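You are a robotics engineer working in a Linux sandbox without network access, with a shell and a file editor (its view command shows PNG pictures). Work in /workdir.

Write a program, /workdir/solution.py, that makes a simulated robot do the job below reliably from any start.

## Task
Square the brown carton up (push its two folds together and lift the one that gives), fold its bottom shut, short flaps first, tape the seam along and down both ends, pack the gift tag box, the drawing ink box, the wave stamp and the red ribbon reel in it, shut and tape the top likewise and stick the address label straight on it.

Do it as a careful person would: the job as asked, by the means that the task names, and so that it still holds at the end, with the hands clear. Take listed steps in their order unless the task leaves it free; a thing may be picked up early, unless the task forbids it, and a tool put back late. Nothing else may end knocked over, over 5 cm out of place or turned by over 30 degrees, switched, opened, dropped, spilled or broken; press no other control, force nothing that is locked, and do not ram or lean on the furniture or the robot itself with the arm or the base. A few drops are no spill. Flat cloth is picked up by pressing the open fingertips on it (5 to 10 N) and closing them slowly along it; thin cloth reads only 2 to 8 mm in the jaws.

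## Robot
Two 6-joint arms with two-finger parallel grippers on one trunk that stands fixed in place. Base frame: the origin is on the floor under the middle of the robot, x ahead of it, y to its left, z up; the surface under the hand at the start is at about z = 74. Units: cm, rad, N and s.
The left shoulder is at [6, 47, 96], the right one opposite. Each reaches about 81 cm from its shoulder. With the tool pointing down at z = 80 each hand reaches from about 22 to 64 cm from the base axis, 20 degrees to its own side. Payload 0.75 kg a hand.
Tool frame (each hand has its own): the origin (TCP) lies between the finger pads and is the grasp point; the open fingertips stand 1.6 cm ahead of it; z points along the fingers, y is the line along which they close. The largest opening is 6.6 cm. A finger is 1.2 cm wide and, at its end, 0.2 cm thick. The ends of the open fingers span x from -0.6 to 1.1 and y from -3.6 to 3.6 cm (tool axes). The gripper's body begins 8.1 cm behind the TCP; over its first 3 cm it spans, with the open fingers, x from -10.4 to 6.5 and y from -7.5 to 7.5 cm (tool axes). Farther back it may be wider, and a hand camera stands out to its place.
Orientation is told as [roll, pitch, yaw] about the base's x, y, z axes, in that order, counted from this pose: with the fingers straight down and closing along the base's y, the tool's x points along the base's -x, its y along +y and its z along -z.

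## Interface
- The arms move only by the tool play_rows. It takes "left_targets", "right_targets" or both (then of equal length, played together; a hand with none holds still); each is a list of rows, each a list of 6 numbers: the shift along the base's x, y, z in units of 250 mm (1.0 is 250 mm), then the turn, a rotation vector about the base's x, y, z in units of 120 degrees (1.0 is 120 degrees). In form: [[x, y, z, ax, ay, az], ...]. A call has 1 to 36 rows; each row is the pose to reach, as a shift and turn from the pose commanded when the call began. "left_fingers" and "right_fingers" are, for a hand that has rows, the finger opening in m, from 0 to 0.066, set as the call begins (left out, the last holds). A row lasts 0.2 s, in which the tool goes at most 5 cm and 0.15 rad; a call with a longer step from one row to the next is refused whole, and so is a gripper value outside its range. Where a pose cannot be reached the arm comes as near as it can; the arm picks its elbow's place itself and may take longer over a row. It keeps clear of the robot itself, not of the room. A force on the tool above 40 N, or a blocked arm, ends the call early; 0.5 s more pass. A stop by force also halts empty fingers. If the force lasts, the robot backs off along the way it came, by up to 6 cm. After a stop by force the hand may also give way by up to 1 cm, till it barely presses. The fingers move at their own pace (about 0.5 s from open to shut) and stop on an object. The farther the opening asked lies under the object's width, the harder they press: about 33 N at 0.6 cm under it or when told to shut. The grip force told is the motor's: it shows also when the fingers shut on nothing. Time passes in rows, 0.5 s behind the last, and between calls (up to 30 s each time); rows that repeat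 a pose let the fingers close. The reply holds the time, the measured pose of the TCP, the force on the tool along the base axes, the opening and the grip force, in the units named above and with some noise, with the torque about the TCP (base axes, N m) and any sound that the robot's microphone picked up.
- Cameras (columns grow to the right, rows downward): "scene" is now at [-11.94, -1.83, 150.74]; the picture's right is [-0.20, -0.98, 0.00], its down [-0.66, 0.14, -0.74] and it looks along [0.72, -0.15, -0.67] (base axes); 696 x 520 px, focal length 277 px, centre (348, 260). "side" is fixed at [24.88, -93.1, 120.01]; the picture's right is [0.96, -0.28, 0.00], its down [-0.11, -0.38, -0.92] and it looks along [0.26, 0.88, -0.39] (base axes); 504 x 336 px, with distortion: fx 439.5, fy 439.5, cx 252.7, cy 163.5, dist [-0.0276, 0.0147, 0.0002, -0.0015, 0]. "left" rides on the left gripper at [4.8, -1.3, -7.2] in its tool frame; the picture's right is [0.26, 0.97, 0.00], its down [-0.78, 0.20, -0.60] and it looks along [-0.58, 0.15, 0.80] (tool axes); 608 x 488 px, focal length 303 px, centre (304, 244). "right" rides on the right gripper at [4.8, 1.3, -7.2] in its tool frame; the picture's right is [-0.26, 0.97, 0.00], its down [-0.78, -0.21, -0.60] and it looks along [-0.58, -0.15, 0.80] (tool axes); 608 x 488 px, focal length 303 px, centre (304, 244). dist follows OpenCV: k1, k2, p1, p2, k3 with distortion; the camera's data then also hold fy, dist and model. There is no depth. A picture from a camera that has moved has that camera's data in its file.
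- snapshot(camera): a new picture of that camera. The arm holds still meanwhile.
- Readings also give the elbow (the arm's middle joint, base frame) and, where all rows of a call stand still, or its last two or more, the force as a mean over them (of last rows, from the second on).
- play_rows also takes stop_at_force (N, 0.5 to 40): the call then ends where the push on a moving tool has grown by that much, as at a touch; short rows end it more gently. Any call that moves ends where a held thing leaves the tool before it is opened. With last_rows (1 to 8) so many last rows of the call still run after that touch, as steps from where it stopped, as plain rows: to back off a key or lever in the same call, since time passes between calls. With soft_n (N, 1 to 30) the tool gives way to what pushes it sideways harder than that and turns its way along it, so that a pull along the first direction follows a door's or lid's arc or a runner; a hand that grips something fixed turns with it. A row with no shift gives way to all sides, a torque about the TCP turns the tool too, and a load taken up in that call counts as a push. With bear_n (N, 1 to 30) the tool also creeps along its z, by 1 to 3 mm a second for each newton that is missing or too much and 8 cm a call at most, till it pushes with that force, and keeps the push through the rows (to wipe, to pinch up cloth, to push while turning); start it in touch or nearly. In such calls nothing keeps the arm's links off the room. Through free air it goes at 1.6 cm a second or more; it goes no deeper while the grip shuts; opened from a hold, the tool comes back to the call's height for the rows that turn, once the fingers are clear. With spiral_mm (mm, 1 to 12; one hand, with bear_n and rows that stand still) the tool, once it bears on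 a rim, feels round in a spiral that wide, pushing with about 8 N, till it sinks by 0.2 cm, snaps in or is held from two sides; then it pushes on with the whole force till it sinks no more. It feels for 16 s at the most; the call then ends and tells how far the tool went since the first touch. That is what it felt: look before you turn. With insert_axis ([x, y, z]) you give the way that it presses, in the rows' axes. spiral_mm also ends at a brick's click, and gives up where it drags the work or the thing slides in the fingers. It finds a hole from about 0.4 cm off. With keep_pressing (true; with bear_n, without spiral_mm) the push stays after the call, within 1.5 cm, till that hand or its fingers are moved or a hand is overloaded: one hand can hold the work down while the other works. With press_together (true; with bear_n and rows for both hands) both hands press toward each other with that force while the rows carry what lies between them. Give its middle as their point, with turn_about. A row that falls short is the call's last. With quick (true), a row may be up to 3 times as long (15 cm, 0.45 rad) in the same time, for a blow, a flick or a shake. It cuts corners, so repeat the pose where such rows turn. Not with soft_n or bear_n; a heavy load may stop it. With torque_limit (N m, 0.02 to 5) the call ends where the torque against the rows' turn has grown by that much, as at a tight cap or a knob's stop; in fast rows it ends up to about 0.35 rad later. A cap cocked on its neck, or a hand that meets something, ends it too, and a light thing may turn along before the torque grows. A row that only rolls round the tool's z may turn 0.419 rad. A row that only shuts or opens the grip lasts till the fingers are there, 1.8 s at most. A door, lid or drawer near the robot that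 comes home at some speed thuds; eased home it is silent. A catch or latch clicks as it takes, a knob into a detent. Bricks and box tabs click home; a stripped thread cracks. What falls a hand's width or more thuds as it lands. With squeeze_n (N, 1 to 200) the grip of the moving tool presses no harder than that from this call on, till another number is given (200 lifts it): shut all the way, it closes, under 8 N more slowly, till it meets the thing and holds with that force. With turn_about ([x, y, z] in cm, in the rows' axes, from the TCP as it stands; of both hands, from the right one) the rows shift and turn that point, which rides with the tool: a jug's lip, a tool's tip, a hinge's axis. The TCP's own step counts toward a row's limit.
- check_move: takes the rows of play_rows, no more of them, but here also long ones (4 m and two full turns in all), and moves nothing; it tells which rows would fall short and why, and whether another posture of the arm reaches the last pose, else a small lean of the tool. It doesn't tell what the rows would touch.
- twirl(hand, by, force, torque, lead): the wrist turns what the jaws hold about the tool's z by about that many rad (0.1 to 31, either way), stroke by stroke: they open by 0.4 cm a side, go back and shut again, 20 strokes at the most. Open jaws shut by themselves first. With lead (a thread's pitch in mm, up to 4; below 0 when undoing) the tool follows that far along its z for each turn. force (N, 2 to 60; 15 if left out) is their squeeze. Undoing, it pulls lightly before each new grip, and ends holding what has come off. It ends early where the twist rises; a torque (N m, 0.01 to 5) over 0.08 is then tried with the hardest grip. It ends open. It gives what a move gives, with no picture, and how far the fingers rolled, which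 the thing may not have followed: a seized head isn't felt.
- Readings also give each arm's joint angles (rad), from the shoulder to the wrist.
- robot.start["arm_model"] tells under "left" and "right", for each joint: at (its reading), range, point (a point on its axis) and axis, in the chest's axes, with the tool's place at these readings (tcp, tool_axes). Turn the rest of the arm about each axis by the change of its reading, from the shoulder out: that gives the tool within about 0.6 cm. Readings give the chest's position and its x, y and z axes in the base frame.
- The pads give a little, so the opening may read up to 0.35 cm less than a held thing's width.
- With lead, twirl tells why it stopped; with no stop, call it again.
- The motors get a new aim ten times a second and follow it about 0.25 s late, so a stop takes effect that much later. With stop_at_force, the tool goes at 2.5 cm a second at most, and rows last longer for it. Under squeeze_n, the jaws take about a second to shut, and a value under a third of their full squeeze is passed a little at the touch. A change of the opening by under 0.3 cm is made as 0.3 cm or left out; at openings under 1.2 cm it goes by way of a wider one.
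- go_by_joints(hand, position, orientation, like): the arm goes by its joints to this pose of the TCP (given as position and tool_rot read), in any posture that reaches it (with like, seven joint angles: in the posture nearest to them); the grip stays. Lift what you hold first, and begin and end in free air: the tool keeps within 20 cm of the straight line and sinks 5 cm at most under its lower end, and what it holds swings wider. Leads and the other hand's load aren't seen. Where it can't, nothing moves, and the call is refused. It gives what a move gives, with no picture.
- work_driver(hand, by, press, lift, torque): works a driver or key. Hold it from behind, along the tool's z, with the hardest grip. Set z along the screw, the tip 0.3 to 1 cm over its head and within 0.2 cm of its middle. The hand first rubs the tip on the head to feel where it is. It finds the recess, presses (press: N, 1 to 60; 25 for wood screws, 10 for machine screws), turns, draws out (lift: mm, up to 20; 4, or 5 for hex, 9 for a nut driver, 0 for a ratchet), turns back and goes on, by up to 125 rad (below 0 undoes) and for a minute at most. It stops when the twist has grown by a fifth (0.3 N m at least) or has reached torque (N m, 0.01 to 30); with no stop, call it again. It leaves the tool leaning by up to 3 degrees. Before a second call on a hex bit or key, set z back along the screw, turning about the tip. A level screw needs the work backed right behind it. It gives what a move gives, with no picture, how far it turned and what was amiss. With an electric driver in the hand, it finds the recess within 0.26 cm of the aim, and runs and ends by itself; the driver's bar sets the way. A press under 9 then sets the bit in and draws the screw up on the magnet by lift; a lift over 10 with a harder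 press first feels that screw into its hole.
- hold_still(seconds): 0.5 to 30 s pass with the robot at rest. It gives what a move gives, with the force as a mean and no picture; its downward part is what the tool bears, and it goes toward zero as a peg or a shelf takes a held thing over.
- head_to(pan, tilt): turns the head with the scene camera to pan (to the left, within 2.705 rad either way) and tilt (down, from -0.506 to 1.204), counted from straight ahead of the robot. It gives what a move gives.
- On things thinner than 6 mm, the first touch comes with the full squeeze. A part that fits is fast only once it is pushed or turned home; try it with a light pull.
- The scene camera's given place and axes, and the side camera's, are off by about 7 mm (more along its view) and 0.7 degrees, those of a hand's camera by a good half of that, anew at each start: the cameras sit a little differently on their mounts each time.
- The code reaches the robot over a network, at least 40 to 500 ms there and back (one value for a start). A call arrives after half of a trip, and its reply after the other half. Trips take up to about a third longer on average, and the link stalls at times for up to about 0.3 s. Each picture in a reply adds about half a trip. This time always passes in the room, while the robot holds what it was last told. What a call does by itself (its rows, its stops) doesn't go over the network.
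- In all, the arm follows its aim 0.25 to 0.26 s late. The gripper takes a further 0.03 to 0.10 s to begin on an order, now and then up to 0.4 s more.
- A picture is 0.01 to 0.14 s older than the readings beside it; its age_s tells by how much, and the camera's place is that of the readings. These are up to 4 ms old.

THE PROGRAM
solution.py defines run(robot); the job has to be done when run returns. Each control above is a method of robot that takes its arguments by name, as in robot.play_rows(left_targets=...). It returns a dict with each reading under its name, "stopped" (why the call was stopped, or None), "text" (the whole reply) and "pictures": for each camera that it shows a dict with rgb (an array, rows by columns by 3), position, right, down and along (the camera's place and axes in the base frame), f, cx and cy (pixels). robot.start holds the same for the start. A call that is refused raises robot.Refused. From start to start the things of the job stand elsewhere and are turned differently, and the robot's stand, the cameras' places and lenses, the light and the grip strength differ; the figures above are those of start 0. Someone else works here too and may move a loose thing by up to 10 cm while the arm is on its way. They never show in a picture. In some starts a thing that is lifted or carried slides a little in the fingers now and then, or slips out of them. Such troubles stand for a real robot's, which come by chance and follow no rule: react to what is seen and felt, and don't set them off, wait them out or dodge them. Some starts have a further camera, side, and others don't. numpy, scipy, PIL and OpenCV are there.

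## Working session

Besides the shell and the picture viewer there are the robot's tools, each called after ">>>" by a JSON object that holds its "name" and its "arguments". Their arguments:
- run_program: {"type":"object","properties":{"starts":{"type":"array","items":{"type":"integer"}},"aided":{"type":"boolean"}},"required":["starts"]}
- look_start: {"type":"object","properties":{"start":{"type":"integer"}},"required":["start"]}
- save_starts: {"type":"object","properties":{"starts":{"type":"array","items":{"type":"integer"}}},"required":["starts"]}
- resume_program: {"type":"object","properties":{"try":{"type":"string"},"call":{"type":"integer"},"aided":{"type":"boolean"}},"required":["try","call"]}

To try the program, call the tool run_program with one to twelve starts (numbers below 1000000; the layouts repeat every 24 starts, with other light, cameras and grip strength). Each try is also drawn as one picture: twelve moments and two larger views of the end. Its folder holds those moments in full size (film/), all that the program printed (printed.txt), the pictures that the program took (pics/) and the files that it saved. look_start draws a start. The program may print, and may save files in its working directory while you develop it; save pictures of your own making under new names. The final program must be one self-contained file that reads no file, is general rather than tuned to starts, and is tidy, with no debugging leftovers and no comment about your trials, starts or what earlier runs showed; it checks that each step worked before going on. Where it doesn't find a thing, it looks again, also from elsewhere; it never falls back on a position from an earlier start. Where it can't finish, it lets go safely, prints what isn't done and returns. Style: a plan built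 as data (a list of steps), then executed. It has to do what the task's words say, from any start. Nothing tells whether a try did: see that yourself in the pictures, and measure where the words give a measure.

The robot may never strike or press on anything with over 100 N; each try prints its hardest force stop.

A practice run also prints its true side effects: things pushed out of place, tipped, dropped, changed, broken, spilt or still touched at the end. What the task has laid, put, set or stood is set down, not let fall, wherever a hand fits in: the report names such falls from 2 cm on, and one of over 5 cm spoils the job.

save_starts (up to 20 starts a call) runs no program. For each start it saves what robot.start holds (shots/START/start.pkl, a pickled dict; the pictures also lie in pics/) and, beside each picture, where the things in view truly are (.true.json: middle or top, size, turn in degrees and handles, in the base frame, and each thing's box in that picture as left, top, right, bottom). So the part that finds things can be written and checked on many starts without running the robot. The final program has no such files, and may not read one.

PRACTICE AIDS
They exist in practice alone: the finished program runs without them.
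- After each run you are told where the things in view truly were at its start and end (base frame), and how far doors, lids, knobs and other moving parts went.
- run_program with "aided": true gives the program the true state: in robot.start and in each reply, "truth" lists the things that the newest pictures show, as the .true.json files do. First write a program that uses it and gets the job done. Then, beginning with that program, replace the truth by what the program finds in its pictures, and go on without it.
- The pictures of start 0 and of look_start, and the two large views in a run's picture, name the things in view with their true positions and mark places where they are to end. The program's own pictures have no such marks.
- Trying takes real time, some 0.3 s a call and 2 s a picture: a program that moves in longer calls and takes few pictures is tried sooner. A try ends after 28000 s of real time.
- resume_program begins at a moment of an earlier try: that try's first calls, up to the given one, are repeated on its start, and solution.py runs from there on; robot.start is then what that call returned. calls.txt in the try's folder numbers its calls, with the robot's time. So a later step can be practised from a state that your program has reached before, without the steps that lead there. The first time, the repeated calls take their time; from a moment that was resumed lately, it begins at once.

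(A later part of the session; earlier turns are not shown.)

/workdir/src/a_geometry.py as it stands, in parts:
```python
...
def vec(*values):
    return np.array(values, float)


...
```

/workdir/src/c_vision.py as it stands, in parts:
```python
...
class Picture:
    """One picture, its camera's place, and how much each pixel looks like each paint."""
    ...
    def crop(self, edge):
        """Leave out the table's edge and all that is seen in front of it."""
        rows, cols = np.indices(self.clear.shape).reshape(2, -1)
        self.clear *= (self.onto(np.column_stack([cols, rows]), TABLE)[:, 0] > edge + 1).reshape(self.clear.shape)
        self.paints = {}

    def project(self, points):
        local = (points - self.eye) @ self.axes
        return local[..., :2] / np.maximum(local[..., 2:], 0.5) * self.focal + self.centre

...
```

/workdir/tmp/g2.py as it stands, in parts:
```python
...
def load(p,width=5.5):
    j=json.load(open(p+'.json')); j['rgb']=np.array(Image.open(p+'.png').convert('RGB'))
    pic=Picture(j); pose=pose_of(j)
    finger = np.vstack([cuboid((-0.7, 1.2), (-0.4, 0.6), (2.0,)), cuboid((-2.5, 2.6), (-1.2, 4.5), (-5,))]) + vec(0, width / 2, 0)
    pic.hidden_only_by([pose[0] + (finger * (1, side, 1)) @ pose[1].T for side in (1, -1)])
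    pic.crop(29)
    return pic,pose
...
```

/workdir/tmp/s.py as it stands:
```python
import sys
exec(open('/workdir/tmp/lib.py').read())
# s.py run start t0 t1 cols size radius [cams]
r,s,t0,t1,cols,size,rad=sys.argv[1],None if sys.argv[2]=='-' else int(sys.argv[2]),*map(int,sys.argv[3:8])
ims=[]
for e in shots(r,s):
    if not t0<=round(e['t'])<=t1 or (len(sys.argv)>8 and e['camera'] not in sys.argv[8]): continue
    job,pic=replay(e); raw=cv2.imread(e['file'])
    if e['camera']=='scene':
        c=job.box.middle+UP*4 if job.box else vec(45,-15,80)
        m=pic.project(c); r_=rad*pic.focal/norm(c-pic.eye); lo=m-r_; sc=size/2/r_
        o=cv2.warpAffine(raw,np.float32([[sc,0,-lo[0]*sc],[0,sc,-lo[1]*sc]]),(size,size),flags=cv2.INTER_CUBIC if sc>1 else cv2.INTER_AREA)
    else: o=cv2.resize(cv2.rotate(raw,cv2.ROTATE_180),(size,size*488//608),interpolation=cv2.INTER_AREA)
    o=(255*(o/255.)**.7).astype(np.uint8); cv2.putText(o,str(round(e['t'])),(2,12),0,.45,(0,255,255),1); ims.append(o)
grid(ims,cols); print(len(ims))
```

View /workdir/tmp/v.png

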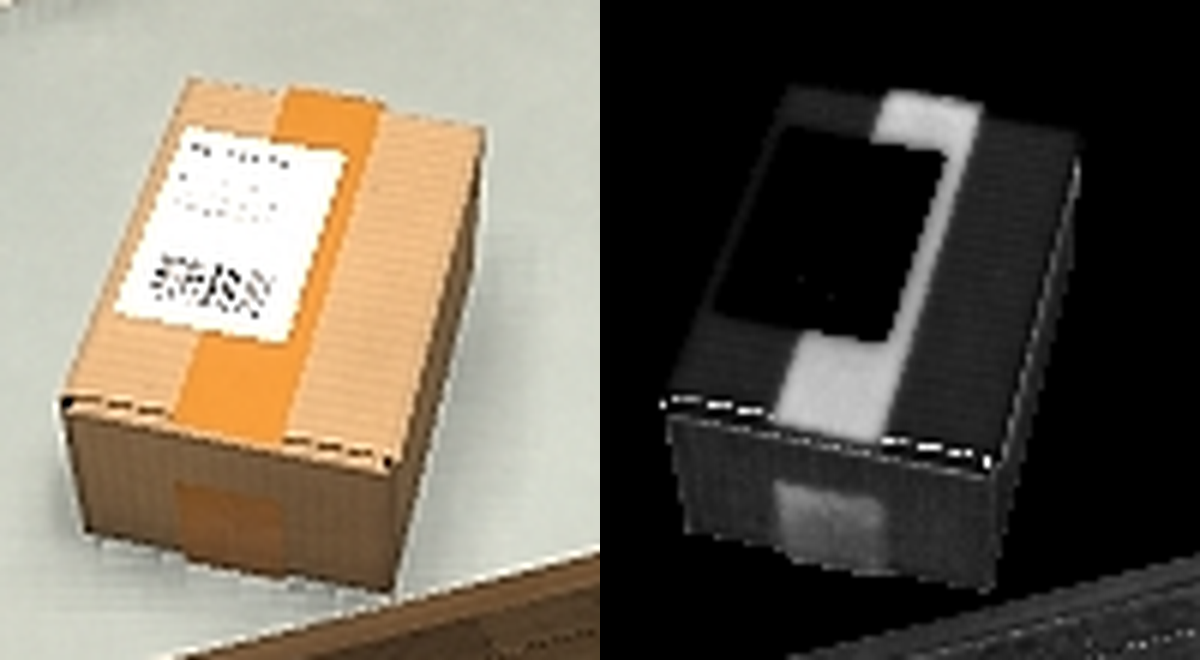

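View /workdir/runs/096_start1011/film.png

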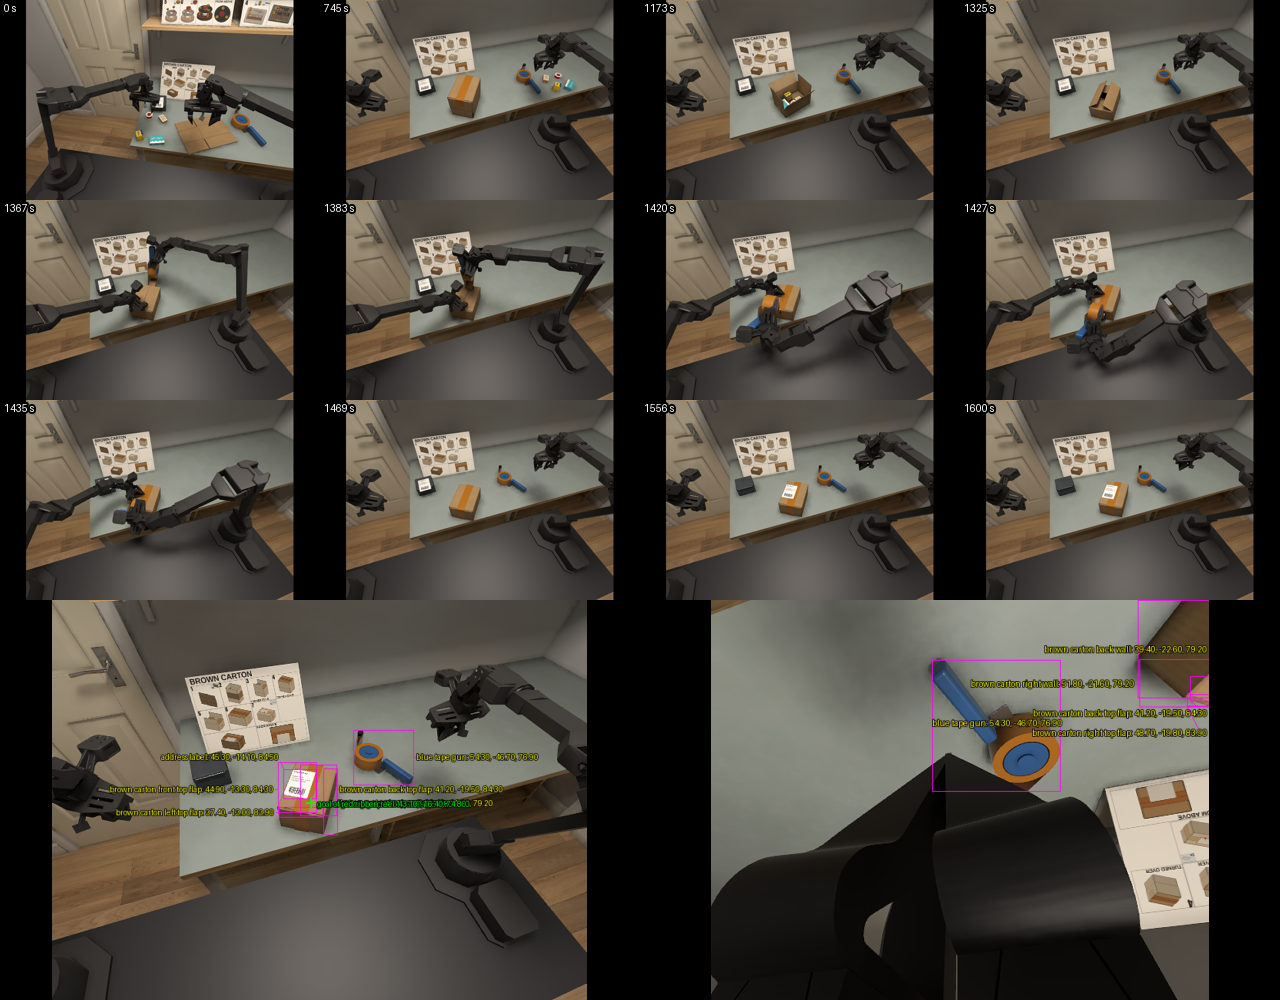

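```bash
cd /workdir; sed -n 1,282p src/h_tape.py
```

```text
# ---------------------------------------------------------------- taping

ROLLER = vec(23.5, -3.2, 0)
ROLL, TAPE_WIDTH = vec(12.45, 2.7, 0), 4.8
# The roller's way, counted from the middle of the carton's top: (along, up, lean of the gun, push along, push up).
TO_FAR_END = [(15, -3, 4, 0, 0), (14.5, -6, 0, 0, 0)]
UP_FAR_END = [(11.6, -6, 0, -6, 0), (11.6, -4, 3, -6, 0), (11.6, -2, 6, -6, 0)]
OVER_FAR_EDGE = [(11.6, 0, 9, -5, 0), (11.7, 2, 12, 0, 0), (8.8, 2, 17, 0, 0)]
ONTO_TOP = [(8.4, 1.3, 18, 0, -6), (7, 1.3, 21, 0, -9), (5.3, 1.3, 24, 0, -9)]
ALONG_TOP = [(2, 1.3, 30, 0, -9), (-1.5, 1.3, 36, 0, -9), (-5, 1.3, 42, 0, -9), (-7.5, 1.3, 45, 0, -9)]
TO_NEAR_EDGE = [(-9, 1.3, 47, 0, -9), (-10.3, 1.3, 48, 0, -9)]
OVER_NEAR_EDGE = [(-12.8, 0.8, 51, 0, 0), (-12.9, -0.5, 53, 0, 0)]
ONTO_NEAR_END = [(-11.6, -0.5, 55, 5.5, 0), (-11.6, -1.6, 57, 5.5, 0), (-11.6, -3, 59, 5.5, 0)]
DOWN_NEAR_END = [(-11.6, -4.4, 61, 5.5, 0), (-11.6, -5.8, 61, 5.5, 0)]
CUT = [(-11.6, -5.8, 46, 4, 0), (-11.6, -5.8, 36, 4, 0), (-11.8, -5.8, 30, 4, 0), (-12, -5.8, 24, 5, 0)]
# Behind the near end, the scene camera takes the gun to be this much farther to the right than it is.
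NEAR_END_PARALLAX = 0.9
TOP_SPOTS = [(along, 0) for along in np.linspace(-9, 8, 10)]


def roller_at(box, along, up):
    return box.top + box.along * along + UP * up


def gun_at(job, along, up, lean, across=0.0, twist=0.0):
    """The tool pose that puts the gun's roller there."""
    box = job.box
    x, y = box.along * sind(lean) - UP * cosd(lean), box.along * cosd(lean) + UP * sind(lean)
    axes = yawed(twist) @ np.column_stack([x, y, np.cross(x, y)])
    return roller_at(box, along, up) + box.across * across + axes @ (job.gun_hold[0] - ROLLER), axes @ job.gun_hold[1]


def gun_axes(job):
    return job.right.pose[1] @ job.gun_hold[1].T


def on_gun(job, points):
    """Where points of the held gun are."""
    return job.right.pose[0] + (points - job.gun_hold[0]) @ gun_axes(job).T


def sight_gun(job, shift_spread, bank_spread):
    """See how far the hand is off to the side and how far the gun has turned in it; returns how many of its parts were seen."""
    picture, axes = job.look(), gun_axes(job)
    view = (picture.eye - on_gun(job, ROLL)) @ axes
    facing = [level(heading_of(view) + turn) for turn in range(-60, 61, 15)]
    parts = [('tape', TAPE_WIDTH, [ROLL + way * 5.3 for way in facing])]
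    if abs(view[0]) < 1.8 * abs(view[1]):
        parts += [('tape', TAPE_WIDTH, [ROLLER + way * 1.2 for way in facing]),
                  ('blue', 2.8 + 2.1 * abs(view[2] / view[1]), [vec(x, 0, 0) for x in np.arange(-4.5, 2)])]
    rows = []
    for paint, width, points in parts:
        seen = [(point[0], offset) for point in points
                if (offset := band_offset(picture, paint, on_gun(job, point), axes[:, 2], width)) is not None and abs(offset) < 5 * shift_spread]
        if seen:
            x, offset = np.median(seen, 0)
            rows.append((1, math.radians(x - job.gun_hold[0][0]), offset))
            log('    part', paint, x, len(seen), offset)
    table = np.array(rows + [(0.3 / shift_spread, 0, 0), (0, 0.3 / bank_spread, 0)])
    shift, bank = np.linalg.lstsq(table[:, :2], table[:, 2], rcond=None)[0]
    job.right.seen_off(axes[:, 2] * shift)
    job.gun_hold = job.gun_hold[0], rot_y(math.radians(bank)) @ job.gun_hold[1]
    tg(shift, bank)
    return len(rows)


def roll_tape(job, stages, feel=False, firmness=1.0):
    """Lead the roller along its way, in the middle by sight; returns how far off it ends.
    feel: the card is taken to be where the roller comes to bear.  firmness: a factor on the push along the carton."""
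    box, arm = job.box, job.right
    for along, up, lean, push_along, push_up in stages:
        # A push along the carton twists the gun in a loose grip; the hand turns against that.
        aside, twist = -NEAR_END_PARALLAX * (along < -11), 2 * push_along * firmness * looseness(arm) ** 2
        job.move({'right': gun_at(job, along, up, lean, aside, twist)}, speed=3.5, spin=0.3, hold=1,
                 push={'right': box.along * push_along * firmness + UP * (push_up + GUN_WEIGHT)})
        log('stage', along, up, lean, 'w', arm.width, len(job.heard))
        sight_gun(job, 0.3, 1.5)
        off = on_gun(job, ROLLER) - roller_at(box, along, up) - box.across * aside
        for way, push in ((box.across, 0), (box.along, push_along), (UP, push_up)):
            if not push:
                arm.trim = arm.trim - way * 0.6 * np.clip(off @ way, -1, 1)
            elif feel:
                arm.seen_off(-way * 0.7 * np.clip(off @ way, -1.2, 1.2))
    return off


def looks_raised(picture, box, flap, margin):
    """Does a long flap look more as if it were half open than shut?"""
    which = np.arange(4) == flap
    half_open, shut = (refine(picture, box_shape(box.middle[2]), vec(*box.middle[:2], box.heading, box.skew, *np.where(which, fold, 90)),
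                              (1, 1, 3, 3, *which * 10)) for fold in (52, 90))
    log('raised?', flap, half_open.values[4 + flap], half_open.edges * 100, shut.edges * 100)
    return half_open.values[4 + flap] < 70 and half_open.edges > shut.edges + margin


def hold_flaps(job):
    """Press both long flaps down with the open left hand; where it misses one, again and more to that side."""
    aside = 0.0
    for margin in (0.05, 0.07, 0.09, 0.11):
        box, floor = job.box, job.floor
        pose = tip_at(box.top - box.along * 4 + box.across * aside, aim(box.heading - 28, 45))
        job.travel({'left': [shifted(pose, UP * 7), pose]}, floor, {'left': WIDEST})
        job.settle('left')
        job.move({'left': shifted(pose, UP * 1.5)}, speed=5, push={'left': -UP * 7})
        job.move({'left': pose}, speed=3, hold=3, push={'left': -UP * 12})
        height = job.left.pose[0][2] - pose[0][2]
        log('held', height, job.left.force)
        if height > 1.6:
            raise Trouble('the flaps do not lie flat')
        job.left.seen_off(-UP * height)
        box.folds[:] = 90
        box, picture = find_box(job, park=()), job.look()
        raised = [flap for flap in (0, 1) if looks_raised(picture, box, flap, margin)]
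        if not raised:
            return
        aside += 1.3 * ((0 in raised) - (1 in raised))
        job.floor = floor
        job.shift('left', UP * 7, speed=8, push={'left': NONE})
    raise Trouble('a long flap is not held down')


def hold_at(job, along, across):
    """Shift the left hand to press elsewhere on the top."""
    box = job.box
    pose = job.left.within_reach(tip_at(box.top + box.along * along + box.across * across, aim(box.heading - 65, 55)))
    job.shift('left', UP * 2.5, speed=8, push={'left': NONE})
    job.move({'left': shifted(pose, UP * 2.5)}, fingers={'left': 0})
    job.settle('left')
    job.press({'left': pose}, 13)


def looseness(arm):
    """How much more the gun gives way in this grip than in the hardest one."""
    return 33 / np.clip(arm.squeeze, 18, 33) - 1


def start_tape(job):
    """Set the tape's end on the far end wall and roll up it, more firmly each time, till the roll is heard paying out."""
    arm = job.right
    sightings = 0
    for spread in ((1.5, 5), (1, 4), (0.7, 3), (0.5, 2)):
        job.move({'right': gun_at(job, 15, 2, 12)}, speed=10)
        job.settle('right')
        sightings += sight_gun(job, *spread) > 1
        if sightings == 2:
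            break
    else:
        raise Trouble('the tape gun is not to be seen in the hand')
    arm.bearing = (ROLLER - job.gun_hold[0]) @ job.gun_hold[1]
    for firmness in np.minimum(1.3 * looseness(arm) + vec(1.1, 1.5, 1.8), (1.6, 1.8, 1.8)):
        log('firmness', firmness, arm.squeeze)
        roll_tape(job, TO_FAR_END + UP_FAR_END[:-1], firmness=firmness)
        job.heard = []
        roll_tape(job, UP_FAR_END[-1:], firmness=firmness)
        if 'rip' in job.heard:
            return firmness
    raise Trouble('the tape does not stick')


def cross_far_edge(job, firmness):
    """Lift the roller onto the top; higher, if it stays behind the edge."""
    for _ in range(3):
        if roll_tape(job, OVER_FAR_EDGE, firmness=firmness) @ job.box.along < 1.5:
            return
        job.right.trim = NONE
        job.right.seen_off(-UP)
    raise Trouble('the roller does not come over the edge')


def cross_near_edge(job, firmness):
    """Set the roller on the near end just below the top: lower, if it catches on the edge; higher, if the roll is not heard paying out."""
    arm, inward = job.right, UP + job.box.along
    roll_tape(job, TO_NEAR_EDGE)
    arm.seen_off(-inward * 0.9 * looseness(arm))
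    roll_tape(job, OVER_NEAR_EDGE)
    for _ in range(3):
        job.heard = []
        if roll_tape(job, ONTO_NEAR_END[:2], True, firmness) @ UP > 1.3:
            arm.trim = NONE
            arm.seen_off(inward * 0.6)
            roll_tape(job, OVER_NEAR_EDGE[1:])
            continue
        roll_tape(job, ONTO_NEAR_END[2:], True, firmness)
        if 'rip' in job.heard:
            return
        arm.seen_off(-UP * 0.8)


def cut_tape(job):
    """Lean the gun's blade into the tape till it is heard to part."""
    job.heard = []
    roll_tape(job, CUT[:-1])
    if 'snap' not in job.heard:
        roll_tape(job, CUT[-1:])
    job.move({'right': gun_at(job, -16.5, -5, 36, -NEAR_END_PARALLAX)}, speed=5, push={'right': UP * GUN_WEIGHT})
    job.right.bearing = NONE
    job.shift('right', UP * 12, speed=10)


def get_ready_to_tape(job):
    """Have the gun freshly gripped, and the carton where the gun reaches round its far end."""
    if job.gun is None or norm((job.gun - gun_park(job))[:2]) > 3:
        park_gun(job)
    for force, reach in ((4, 57), (7, 57), (9, 57.5), (12, 58), (12, 58.5)):
        find_box(job)
        if is_placed(job, -9, -29, 4.5):
            take_gun(job)
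            log('span', job.right.span(gun_at(job, *TO_FAR_END[0][:3])))
            if job.right.span(gun_at(job, *TO_FAR_END[0][:3])) < reach:
                return
        if job.right.load is not None:
            park_gun(job)
            find_box(job)
        slide(job, -10, -29, force)
    raise Trouble('the carton does not come into place')


def tape_seam(job):
    get_ready_to_tape(job)
    stages = (TO_FAR_END + UP_FAR_END + OVER_FAR_EDGE + ONTO_TOP + ALONG_TOP
              + TO_NEAR_EDGE + OVER_NEAR_EDGE + ONTO_NEAR_END + DOWN_NEAR_END + CUT)
    job.travel({'right': [gun_at(job, 15, 0, 10, -16), gun_at(job, 15, 2, 12)] + [gun_at(job, *stage[:3]) for stage in stages]},
               LOW_FLOOR, push={'right': UP * GUN_WEIGHT})
    hold_flaps(job)
    cross_far_edge(job, start_tape(job))
    roll_tape(job, ONTO_TOP, feel=True)
    hold_at(job, 0, 5.2)
    roll_tape(job, ALONG_TOP, feel=True)
    hold_at(job, 1.7, 1.2)
    job.stay(['left'], 2, push={'left': -job.box.along * 3 - UP * 14})
    firmness = 1 + 0.5 * looseness(job.right)
    cross_near_edge(job, firmness)
    roll_tape(job, DOWN_NEAR_END, True, firmness)
    cut_tape(job)
    job.stay(['left'], 2, push={'left': NONE})
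    job.shift('left', UP * 3, speed=8)
    job.park('left')


def seam_hues(picture, box, spots):
    """For each spot (along, up) of the carton's middle line, the hues to its one side, on it and to its other side."""
    offsets = np.add.outer((-5, 0, 5), np.linspace(-0.7, 0.7, 5))[..., None] * box.across
    return np.array([sample(picture.hue, picture.project(roller_at(box, *spot) + offsets)).mean(1) for spot in spots])


def bare_spots(picture, box, spots):
    """Those spots that are not yellower than the card to both sides."""
    blues = seam_hues(picture, box, spots)[..., 1]
    log('blues', *[round(100 * (middle - min(left, right))) for left, middle, right in blues])
    return [spot for spot, (left, middle, right) in zip(spots, blues) if middle > min(left, right) - 0.12]


def far_end_redness(job):
    """How much redder than the card beside it the middle of the far end is, as the right hand's camera sees it."""
    box = job.box
    lookouts = {(along, across): [(roller_at(box, along, 5) + box.across * across, aim(box.heading + turn, tilt))]
                for along, across, turn, tilt in ((16, -8, 140, 25), (15, -10, 130, 28), (14, -12, 120, 32))}
    job.travel({'right': lookouts[easiest(job.right, lookouts)]}, job.floor, {'right': WIDEST})
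    reds = seam_hues(job.look('right'), box, [(LENGTH / 2 + BOARD, up) for up in (-1.5, -2.2, -2.9)])[..., 0]
    log('reds', *[round(100 * (middle - max(left, right)), 1) for left, middle, right in reds])
    return np.mean([middle - max(left, right) for left, middle, right in reds])


def check_tape(job, put_away):
    """The tape has to lie along the seam and reach down both ends; if it does not, tape once more."""
    for depth, redness in ((5.0, 0.02), (3.2, 0.01), (3.2, 0.0)):
        box, picture = find_box(job), job.look()
        near_end = [(-LENGTH / 2 - BOARD, -depth + above) for above in (0, 0.7, 1.5)]
        if all(len(bare_spots(picture, box, spots)) <= 1 for spots in (TOP_SPOTS, near_end)) and far_end_redness(job) > redness:
            return
        tape_seam(job)
        put_away(job)
    raise Trouble('the tape did not cover the seam')


# ---------------------------------------------------------------- turning the carton over

PIVOT = 2.7
```

```bash
cd /workdir; ls runs/096_start1006/pics/*.png | xargs -n1 basename | sort -n | tail -42 | tr '\n' ' '; ls runs/096_start1006/film
```

```text
876_scene.png 878_scene.png 880_scene.png 882_scene.png 884_scene.png 886_scene.png 888_scene.png 890_scene.png 892_scene.png 894_scene.png 904_scene.png 906_scene.png 908_scene.png 910_scene.png 922_scene.png 924_scene.png 926_scene.png 928_scene.png 930_scene.png 932_scene.png 934_scene.png 936_scene.png 938_scene.png 940_scene.png 942_scene.png 944_scene.png 946_scene.png 960_scene.png 961_scene.png 963_right.png 965_scene.png 984_scene.png 985_scene.png 992_left.png 996_left.png 1002_left.png 1003_scene.png 1006_left.png 1023_scene.png 1024_scene.png 1059_scene.png 1060_scene.png 00_0s.png
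01_662s.png
02_1054s.png
03_1185s.png
04_1261s.png
05_1273s.png
06_1312s.png
07_1324s.png
08_1360s.png
09_1399s.png
10_1461s.png
11_1508s.png
```

```bash
cd /workdir; cat > tmp/mont.py <<'E'
import sys
from PIL import Image, ImageDraw
d=sys.argv[1]; box=tuple(map(int,sys.argv[2].split(','))); ns=sys.argv[3:]
w=400; h=round(w*(box[3]-box[1])/(box[2]-box[0])); o=Image.new('RGB',(4*w,h*((len(ns)+3)//4)))
for i,n in enumerate(ns):
    im=Image.open(f'runs/{d}/pics/{n}_scene.png').convert('RGB').crop(box).resize((w,h),Image.LANCZOS)
    ImageDraw.Draw(im).text((4,4),n,fill='yellow'); o.paste(im,((i%4)*w,(i//4)*h))
o.save('tmp/v.png')
E
python3 tmp/mont.py 096_start1006 230,200,390,350 922 924 926 928 930 932 934 936 938 940 942 944 946 961
```

```text
(no output)
```

View /workdir/tmp/v.png

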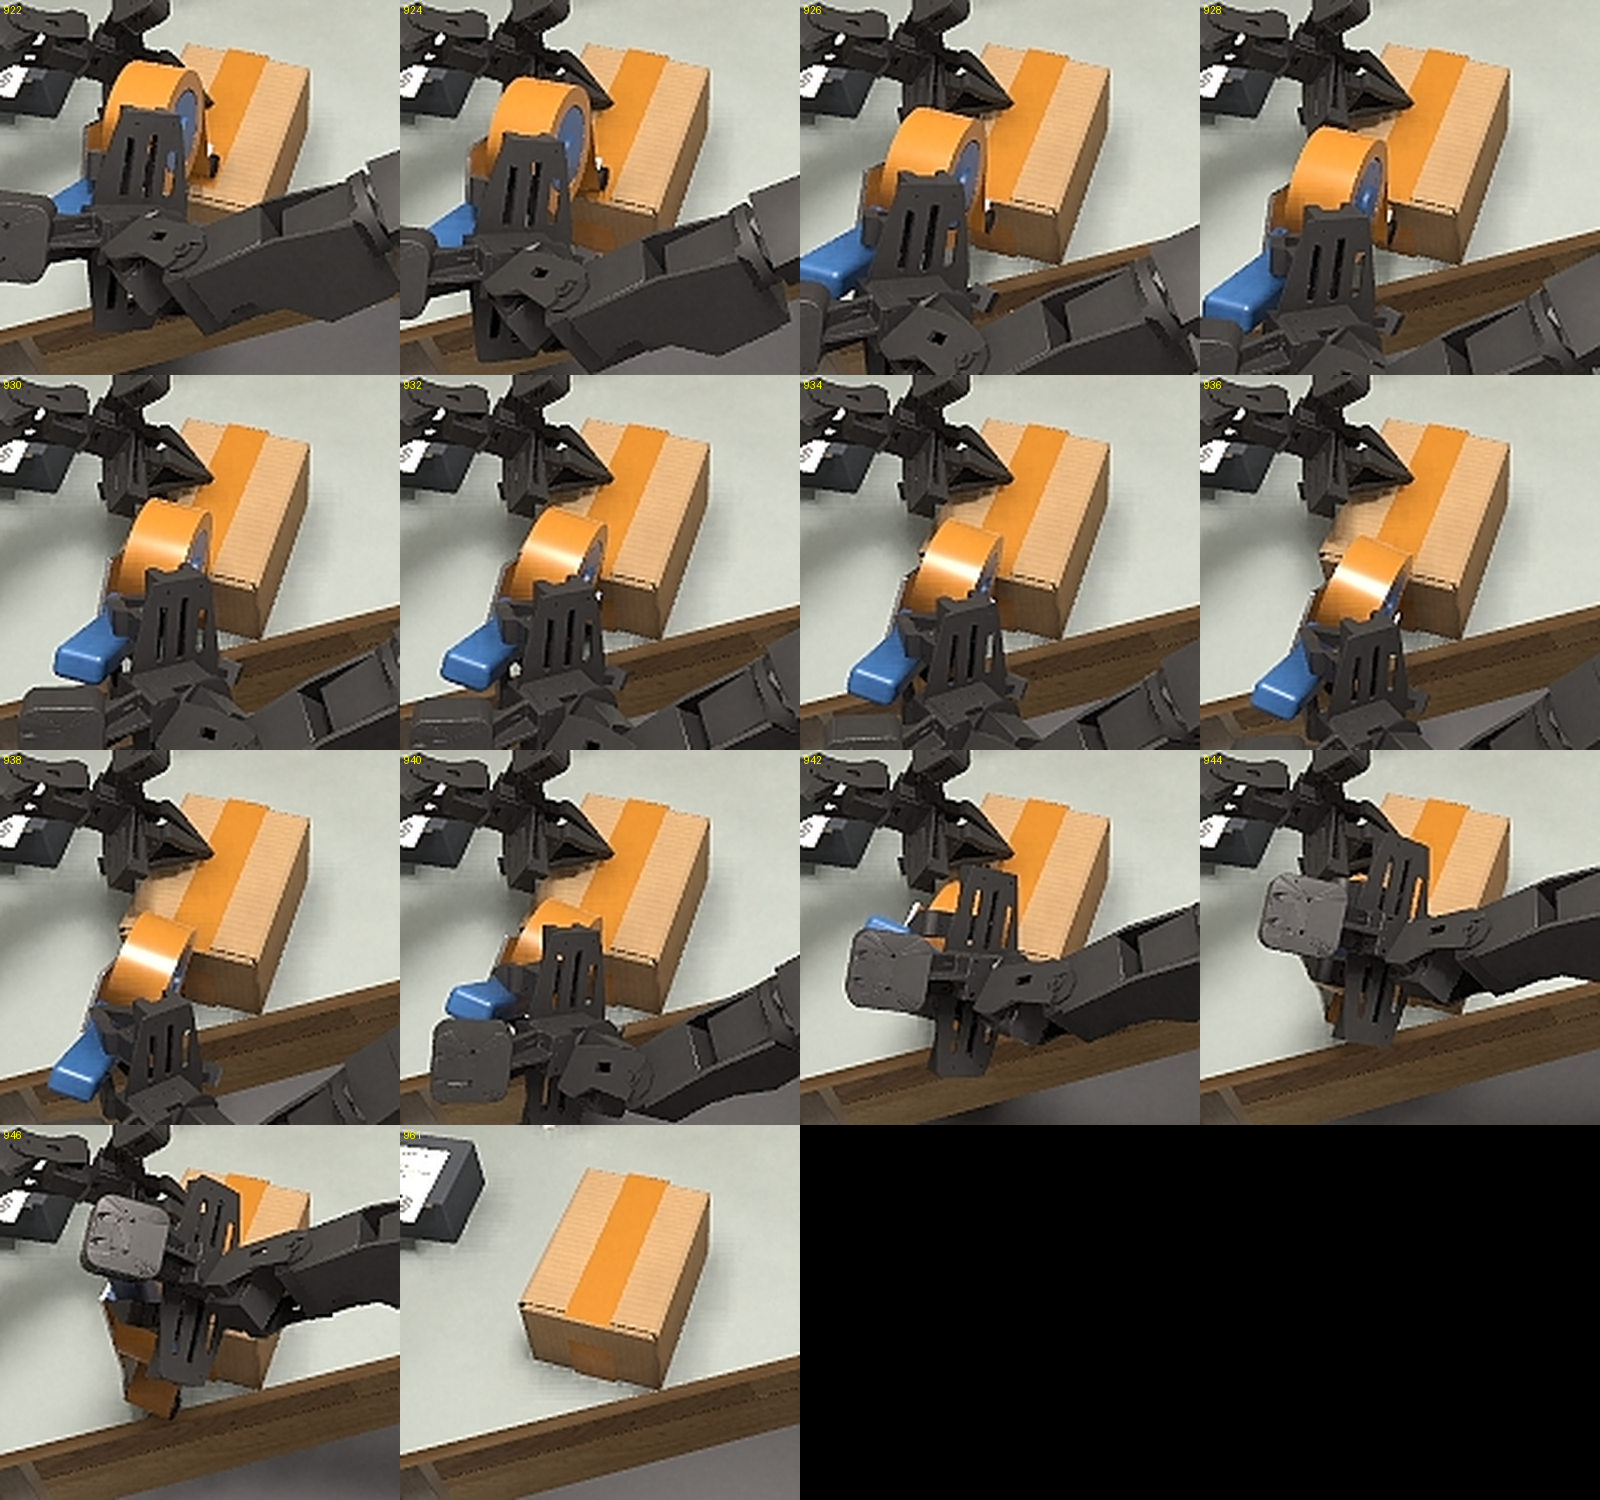

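```bash
cd /workdir; cat > tmp/ends.py <<'E'
import sys, glob, json, numpy as np, cv2
sys.path.insert(0,'tmp')
from g2 import Picture, vec
from PIL import Image, ImageDraw
ds=[d for run in sys.argv[1:] for d in sorted(glob.glob(f'runs/{run}_*'))]
W,H=260,290
o=Image.new('RGB',(6*W,H*((len(ds)+5)//6)))
for i,d in enumerate(ds):
    p=sorted(glob.glob(d+'/pics/*_scene.png'),key=lambda p:int(p.split('/')[-1].split('_')[0]))[-1]
    j=json.load(open(p[:-4]+'.json')); j['rgb']=np.array(Image.open(p).convert('RGB')); pic=Picture(j)
    c=pic.project(vec(42,-16,81)); r=j['f']/277*46
    a=Image.open(p).convert('RGB').crop((c[0]-r,c[1]-r*H/W,c[0]+r,c[1]+r*H/W)).resize((W,H),Image.LANCZOS)
    b=np.array(a).astype(float); g=np.log((b[...,2]+8)/(b[...,0]+8))-(pic.table[1]-pic.table[0]); g=np.clip((-g-0.3)/1.0,0,1)*255
    im=Image.fromarray(g.astype('uint8')).convert('RGB')
    ImageDraw.Draw(im).text((4,4),d[5:],fill='yellow')
    o.paste(im,((i%6)*W,(i//6)*H))
o.save('tmp/ends.png')
E
python3 tmp/ends.py 096 095
```

```text
(no output)
```

View /workdir/tmp/ends.png

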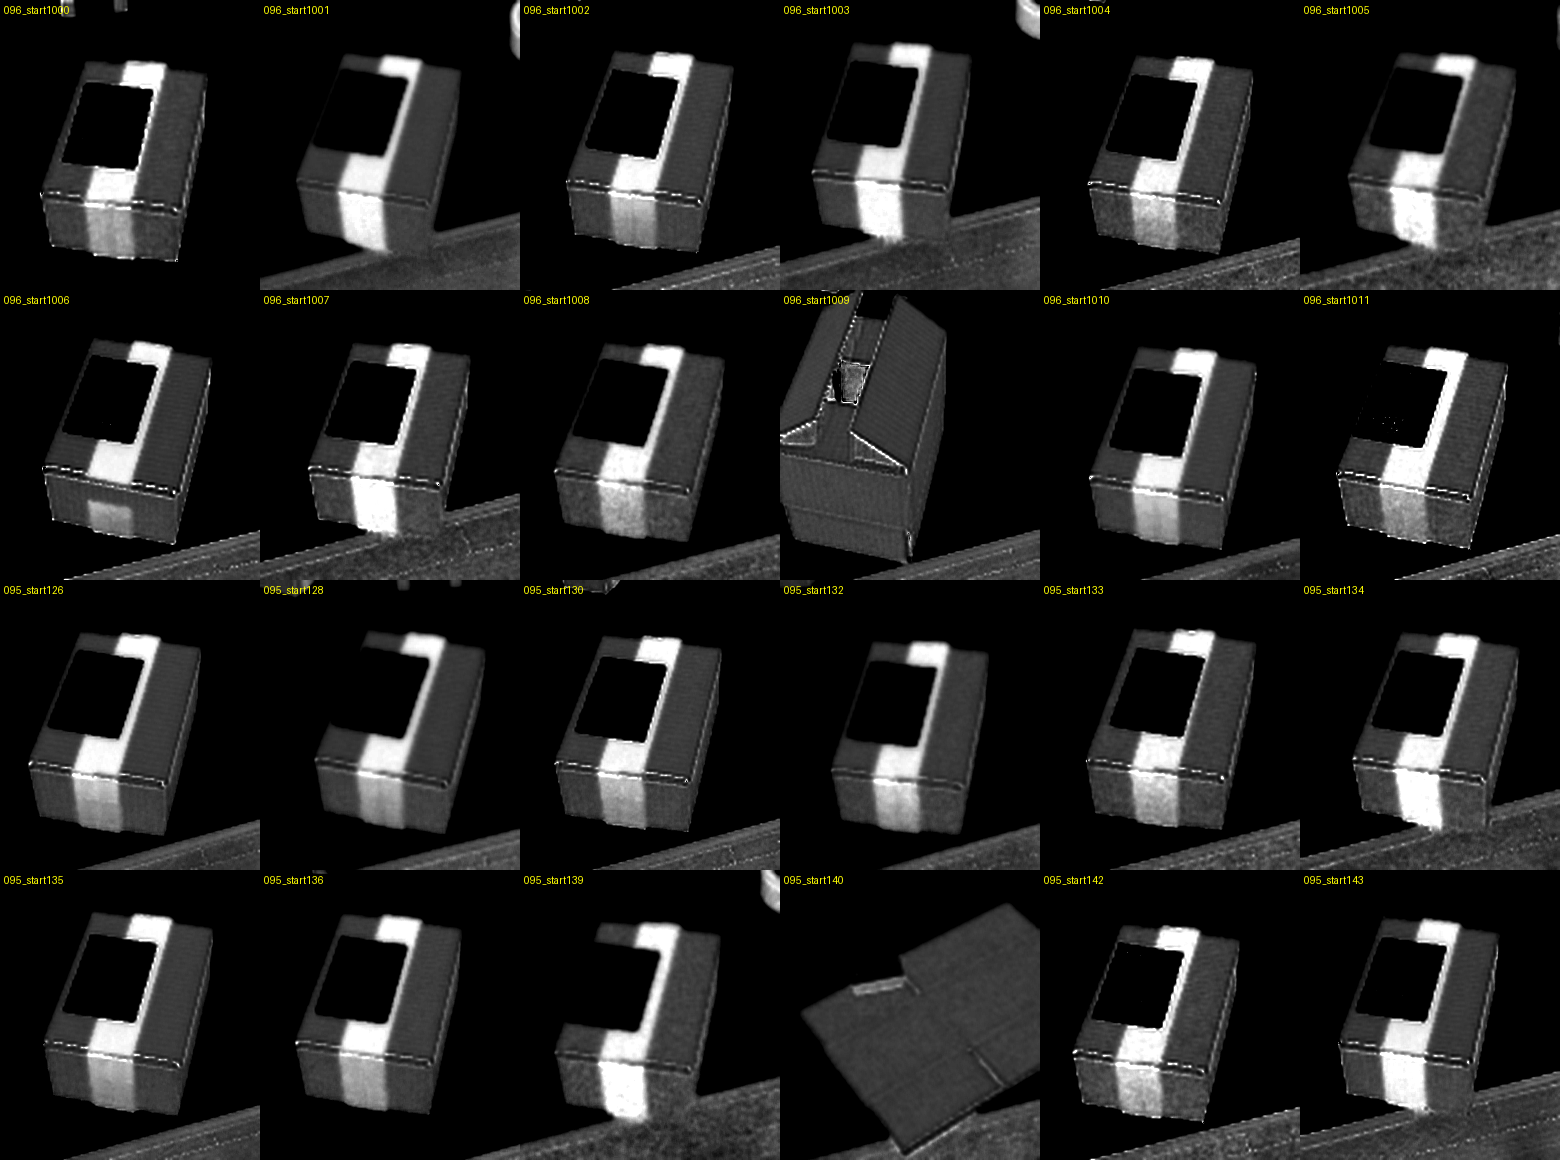

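```bash
cd /workdir; sed -n 283,580p src/h_tape.py
```

```text
def by_sides(pivot, heading, turn=0, clear=0.0):
    """Both hands at the carton's long walls, the right one turned so far about the line between them."""
    leftward, half = level(heading + 90), WIDTH / 2 + BOARD + clear
    askew = np.interp(heading, (-29, -8), (1, 0))
    return {'right': tip_at(pivot - leftward * half, aim(heading + 90, 90, 180 - turn) @ rot_y(math.radians(-17 * cosd(turn)))),
            'left': tip_at(pivot + leftward * half, aim(heading - 81 + 24 * askew, 72 - 16 * askew))}


def squeeze(heading, force):
    return {'right': level(heading + 90) * force, 'left': -level(heading + 90) * force}


def take_sides(job, pivot, turn, onward, width, force):
    heading = job.box.heading
    way = [by_sides(pivot + UP * 5, heading, turn, 5), by_sides(pivot, heading, turn)] + onward
    job.travel(each_hand(way), job.floor, {'left': 0, 'right': width})
    job.move(by_sides(pivot, heading, turn, 3), speed=8)
    job.settle(*HANDS)
    job.move(by_sides(pivot, heading, turn, 0.3), speed=4)
    job.move(by_sides(pivot, heading, turn), hold=4, push=squeeze(heading, force))
    arms('squeezed')


def leave_sides(job, pivot, turn):
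    job.move(by_sides(pivot, job.box.heading, turn, 1), hold=2, push=dict.fromkeys(HANDS, NONE))
    job.move(by_sides(pivot + UP * 3, job.box.heading, turn, 5), speed=8)


def slide(job, y, heading, force):
    """Slide the carton between both hands."""
    box = job.box
    shift, turn = at_height(work_spot(job, y) - box.middle, 0), heading - box.heading
    pivot, roll = (box.middle - UP * 2, 0) if box.on_flaps else (box.top - UP * 1.5, 180)
    stages = [(pivot + shift * share, box.heading + turn * share, roll) for share in (1 / 3, 2 / 3, 1)]
    take_sides(job, pivot, roll, [by_sides(*stage) for stage in stages], WIDEST, force)
    for stage in stages:
        job.move(by_sides(*stage), speed=6, push=squeeze(stage[1], force))
    arms('slid')
    box.middle, box.heading = box.middle + shift, heading
    leave_sides(job, pivot + shift, roll)


def slide_box(job, y, heading):
    for force, slack in ((4, 2.5), (7, 2.5), (9, 3.5), (9, 4.5), (12, 4.5), (12, 4.5)):
        box = find_box(job)
        if norm(work_spot(job, y)[:2] - box.middle[:2]) < slack and abs(heading - box.heading) < 7:
            return
        slide(job, y, heading, force)
    raise Trouble('the carton does not come into place')


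def rise_of(job, height):
    """How much higher the carton hangs than it stood, up to about this height."""
    picture, box = job.look(), job.box

    def shape(values):
        return [(paints, part + UP * values[3]) for paints, part in box_shape(box.middle[2])(vec(*values[:3], box.skew, *box.folds))]

    fits = [refine(picture, shape, vec(*box.middle[:2], box.heading, rise), (1, 1, 4, 3)) for rise in np.linspace(0, height, 4)]
    log('risen', *[(round(fit.values[3], 1), round(fit.edges * 100), round(fit.fill * 100)) for fit in fits]); tc()
    return max(fits, key=lambda fit: fit.edges * fit.fill).values[3]


def lift_box(job, height):
    """Take the carton between both hands, near its open end, and lift it; returns the point between the hands."""
    for force, slip in ((14, 2.1), (17, 2.5), (20, 3.5)):
        slide_box(job, -15, -3)
        box = job.box
        pivot = box.middle - UP * PIVOT
        high = at_height(work_spot(job, -15), pivot[2] + height)
        carry = [by_sides(pivot + UP * height, box.heading)] + [by_sides(high, box.heading, turn) for turn in range(0, 181, 15)]
        take_sides(job, pivot, 0, carry + [by_sides(at_height(high, ON_BOTTOM + PIVOT), box.heading, 180)], 4, force)
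        job.move(carry[0], speed=6)
        if rise_of(job, height) > height - slip:
            job.move(carry[1], speed=6)
            return high
        job.move(by_sides(pivot, box.heading), speed=5)
        leave_sides(job, pivot, 0)
    raise Trouble('the carton slips between the hands')


def turn_over(job):
    """Turn the carton between both hands onto its taped bottom; its weight helps."""
    if job.box.on_flaps:
        high, heading, skew = lift_box(job, 7.3), job.box.heading, job.box.skew
        low = at_height(high, ON_BOTTOM + PIVOT)
        job.move(each_hand([by_sides(high, heading, turn) for turn in range(15, 181, 15)] + [by_sides(low + UP * 3, heading, 180)]), speed=7)
        job.move(by_sides(low - UP * 0.3, heading, 180), speed=4, hold=1)
        job.box, job.floor = Box(at_height(low, ON_BOTTOM), heading, -skew), ON_BOTTOM + 15
        leave_sides(job, low, 180)
    box = find_box(job)
    bottom_up = Box(at_height(box.middle, ON_FLAPS), box.heading, -box.skew, np.full(4, 90.0))
    if len(bare_spots(job.look(), bottom_up, TOP_SPOTS)) < len(TOP_SPOTS) / 3:
        job.box = bottom_up
        raise Trouble('the carton has not turned over')


# ---------------------------------------------------------------- packing

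def spread_flaps(job):
    """Bend the long flaps outward, out of the hand's way."""
    for _ in range(3):
        box = find_box(job)
        if max(box.folds[:2]) < -15:
            return
        outward = {'left': box.across, 'right': -box.across}

        def hands(out, up):
            return {hand: tip_at(box.middle + outward[hand] * ((WIDTH + BOARD) / 2 + out) + UP * (LONG_HINGE + up),
                                 aim(heading_of(-outward[hand]) + 25 * (hand == 'left'), 40)) for hand in HANDS}

        way = [hands(*stage) for stage in ((-2.7, 5.2), (0, 5.2), (2.5, 4.5), (3.7, 3.6), (4.3, 2.9))]
        job.travel(each_hand([hands(-2.7, 10.5)] + way), job.floor, {'left': 0, 'right': 5})
        job.settle(*HANDS)
        job.move(way[0], speed=6)
        job.move(each_hand(way[1:]), speed=4, hold=6, push={hand: outward[hand] * 3 - UP * 2 for hand in HANDS})
        job.move(hands(1, 11), push=dict.fromkeys(HANDS, NONE))
        box.folds[:2] = -28
    raise Trouble('the long flaps do not stay spread')


def lies_inside(job, goods):
    """Look down into the carton for the paint that tells a thing."""
    box = job.box
    job.travel({'right': (box.top + UP * 12, aim(box.heading + 90, -5))}, job.floor, {'right': WIDEST})
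    picture = job.look('right')
    paints = ' '.join(sorted(set(goods.lies[goods.lie][1].split()) - {'card', 'rubber', 'white'}))
    floor = placed(cuboid(np.arange(-9, 9, 0.5), np.arange(-6, 6, 0.5), (goods.size[2],)), vec(*box.middle[:2], box.heading), TABLE + 2 * BOARD)
    log('inside', goods.name, *[(other.name[:4], round(sample(picture.paint(' '.join(sorted(set(other.lies[other.lie][1].split()) - {'card', 'white'}))), picture.project(floor)[None]).sum() / 4, 1)) for other in job.goods], ti(goods.name))
    return sample(picture.paint(paints), picture.project(floor)[None]).sum() / 4 > 1.5


def pack(job, name, along, across, slant, beyond):
    """Set a thing down in the carton.  slant: how far the hand leans toward the end where the thing goes."""
    goods = next(goods for goods in job.goods if goods.name == name)
    box, arm = find_box(job), job.right
    if goods.place is None and lies_inside(job, goods):
        return
    for _ in range(5):
        if pick(job, 'right', goods, tilts=(22,), beyonds=(beyond,)):
            break
        know_place(job, goods)
        move_one(job, HANDS, [goods])
    else:
        raise Trouble(f'the right hand cannot get at the {goods.name}')
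    axes = about(box.across, -slant) @ aim(heading_of(box.across * across), 22)
    foot = TABLE + 2 * BOARD - (arm.load @ axes[2]).min()

    def pose(share, z):
        return at_height(box.middle, z) + box.along * along * share + box.across * across, axes

    job.travel({'right': [pose(0.7, box.top[2] + 11), pose(1, foot)]}, job.floor)
    job.settle('right')
    check_unmoved(job)
    job.move({'right': pose(0.7, foot + 5)}, speed=8)
    job.settle('right')
    job.move({'right': pose(1, foot + 3.5)}, speed=5)
    check_hold(job, 'right')
    job.lower('right', pose(1, foot - 0.5))
    arms('in', ['right'])
    arm.load, job.held['right'] = None, None
    job.grip('right', min(WIDEST, arm.width + 1.2), 3)
    job.move({'right': [pose(1, arm.goal[0][2] + 2), pose(0.7, arm.goal[0][2] + 5), pose(0.7, box.top[2] + 10)]}, speed=8)
    if not lies_inside(job, goods) and search_goods(job, goods):
        raise Trouble(f'the {goods.name} lies beside the carton')


# ---------------------------------------------------------------- the label

LABEL_ASIDE = 2.4
DABS = ((-1.5, 0), (-4.4, 0), (-4.4, 2.4), (0, 2.4), (4.4, 2.4), (4.4, -2.4), (0, -2.4), (-4.4, -2.4))


def shut_shape(values):
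    """The taped carton.  Parameters: x, y, heading, height of its top."""
    a, b = LENGTH / 2 + BOARD, WIDTH / 2 + BOARD
    return [('card tape', placed(cuboid((-a, a), (-b, b), (-2 * HALF_HEIGHT, 0)), values, values[3]))]


def sheet_shape(values):
    """The label in the air.  Parameters: the middle of its near edge, then its heading, slope and bank."""
    axes = Rotation.from_euler('ZYX', values[3:], degrees=True).as_matrix()
    return [('white', values[:3] + cuboid((0, 11.4), (-3.8, 3.8), (0,)) @ axes.T)]


def label_over(box, above, ahead):
    return tip_at(box.top + box.across * LABEL_ASIDE + box.along * (ahead - 4.6) + UP * above, aim(box.heading, 70, -90))


def is_on_feeder(job, picture):
    sheet = placed(cuboid(np.arange(-5, 5.1, 0.5), np.arange(-3, 3.1, 0.5), (0,)), job.label, LABEL_HEIGHT)
    log('white', sample(picture.paint('white'), picture.project(sheet)[None]).mean() * 100, ti('address label'))
    return sample(picture.paint('white'), picture.project(sheet)[None]).mean() > 0.25


def take_label(job):
    """Pinch the label's free edge and peel it off the feeder."""
    arm = job.left
    seen = find_label(job.look(), job.label, 12)
    job.label = job.label if seen is None else seen
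    edge, heading = at_height(job.label, LABEL_HEIGHT) - level(job.label[2]) * 5.7, job.label[2]

    def pose(back, above):
        return edge - level(heading) * (0.4 + back) + UP * (1.1 + above), aim(heading, 70, -90)

    job.travel({'left': [pose(6, 1.4), pose(0, 0), pose(11, 14), label_over(job.box, 10, 1.5)]}, job.floor, {'left': 3})
    for back, above, slack in ((6, 1.4, 2.5), (3, 0, 1)):
        job.move({'left': pose(back, above)}, speed=6)
        job.settle('left')
        fit = refine(job.look('left'), sheet_shape, vec(*edge, heading, 0, 0), (2, 2, 1, 6, 4, 4), slack=slack, on_dark=True)
        log('label', fit.values - vec(*edge, heading, 0, 0), fit.edges, fit.fill, fit.shown, ti('address label'))
        if not fit.good:
            raise Trouble('the label is not to be seen from the hand')
        edge, heading = fit.values[:3], fit.values[3]
    for back, above in ((0, 0), (0.3, 0.3), (0.6, 0.3)):
        job.move({'left': pose(back, above)}, speed=4)
        job.settle('left', within=0.15)
        job.grip('left', 0, 5, squeeze_n=200)
        arms('pinch', ['left'])
        if arm.width < 0.12:
            break
        job.grip('left', 3)
    else:
        job.move({'left': pose(6, 1.4)}, speed=6)
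        raise Trouble('more than the label is in the fingers')
    job.move({'left': [pose(7.4, 5.2), pose(11, 7)]}, speed=4)
    job.move({'left': pose(11, 14)}, speed=6)
    if is_on_feeder(job, job.look('left')):
        raise Trouble('the label is still on the feeder')


def dab(box, along, across):
    return tip_at(box.top + box.along * along + box.across * across, aim(box.heading + 70, 18))


def lay_label(job):
    """Lower the label, far end first, onto the top as the left camera sees it; the right hand holds it while the left one lets go."""
    box = seen = find_box(job, park=('right',))
    job.move({'left': label_over(box, 10, 1.5)}, speed=10)
    job.settle('left')
    fit = refine(job.look('left'), shut_shape, vec(*box.middle[:2], box.heading, box.top[2]), (1.5, 1.5, 4, 1), slack=2.5)
    if fit.edges > 0.5:
        seen = Box(vec(*fit.values[:2], fit.values[3] - HALF_HEIGHT), fit.values[2])
    log('over', seen.middle - box.middle, seen.heading - box.heading, fit.edges, ti('address label'))
    job.move({'left': label_over(seen, 7.5, 1.5)}, speed=5)
    job.settle('left')
    job.move({'left': [label_over(seen, *stage) for stage in ((6, 1.5), (4.5, 1), (3, 0.5), (1.5, 0.1), (0.7, 0))]}, speed=4, hold=1)
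    spot = dab(box, 2, LABEL_ASIDE)
    job.travel({'right': [shifted(spot, UP * 3), spot]}, job.floor + 3, {'right': 0})
    job.settle('right')
    job.press({'right': spot}, 6)
    job.grip('left', 1.2)
    job.move({'left': [label_over(seen, *stage) for stage in ((1, -2), (1.5, -6), (9, -8))]}, speed=4)
    job.shift('right', UP * 3, speed=6, push={'right': NONE})


def label_on_box(job):
    """How far along and across the top the label lies, and how far it is turned."""
    box = find_box(job)
    place = find_label(job.look(), vec(*box.top[:2], box.heading, box.top[2] + 0.1), 8)
    if place is None:
        raise Trouble('the label is not on the carton')
    off = at_height(place - np.append(box.top, 0), 0)
    log('on box', off @ box.along, off @ box.across, wrap(place[2] - box.heading, 180), ti('address label'))
    return off @ box.along, off @ box.across, wrap(place[2] - box.heading, 180)


def press_label(job):
    along, across, _ = label_on_box(job)
    spots = [dab(job.box, along + x, across + y) for x, y in DABS]
    job.travel({'right': [shifted(spots[0], UP * 3)] + spots}, job.floor, {'right': 0})
    job.settle('right')
    job.press({'right': spots[0]}, 6)
    for spot in spots[1:]:
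        job.shift('right', UP * 1.8, speed=6, push={'right': NONE})
        job.move({'right': shifted(spot, UP * 1.8)}, speed=8)
        job.move({'right': spot}, speed=4, hold=2, push={'right': -UP * 6})
    job.shift('right', UP * 3, speed=6, push={'right': NONE})


def check_label(job):
    if abs(label_on_box(job)[2]) > 8:
        raise Trouble('the label does not lie straight')
```

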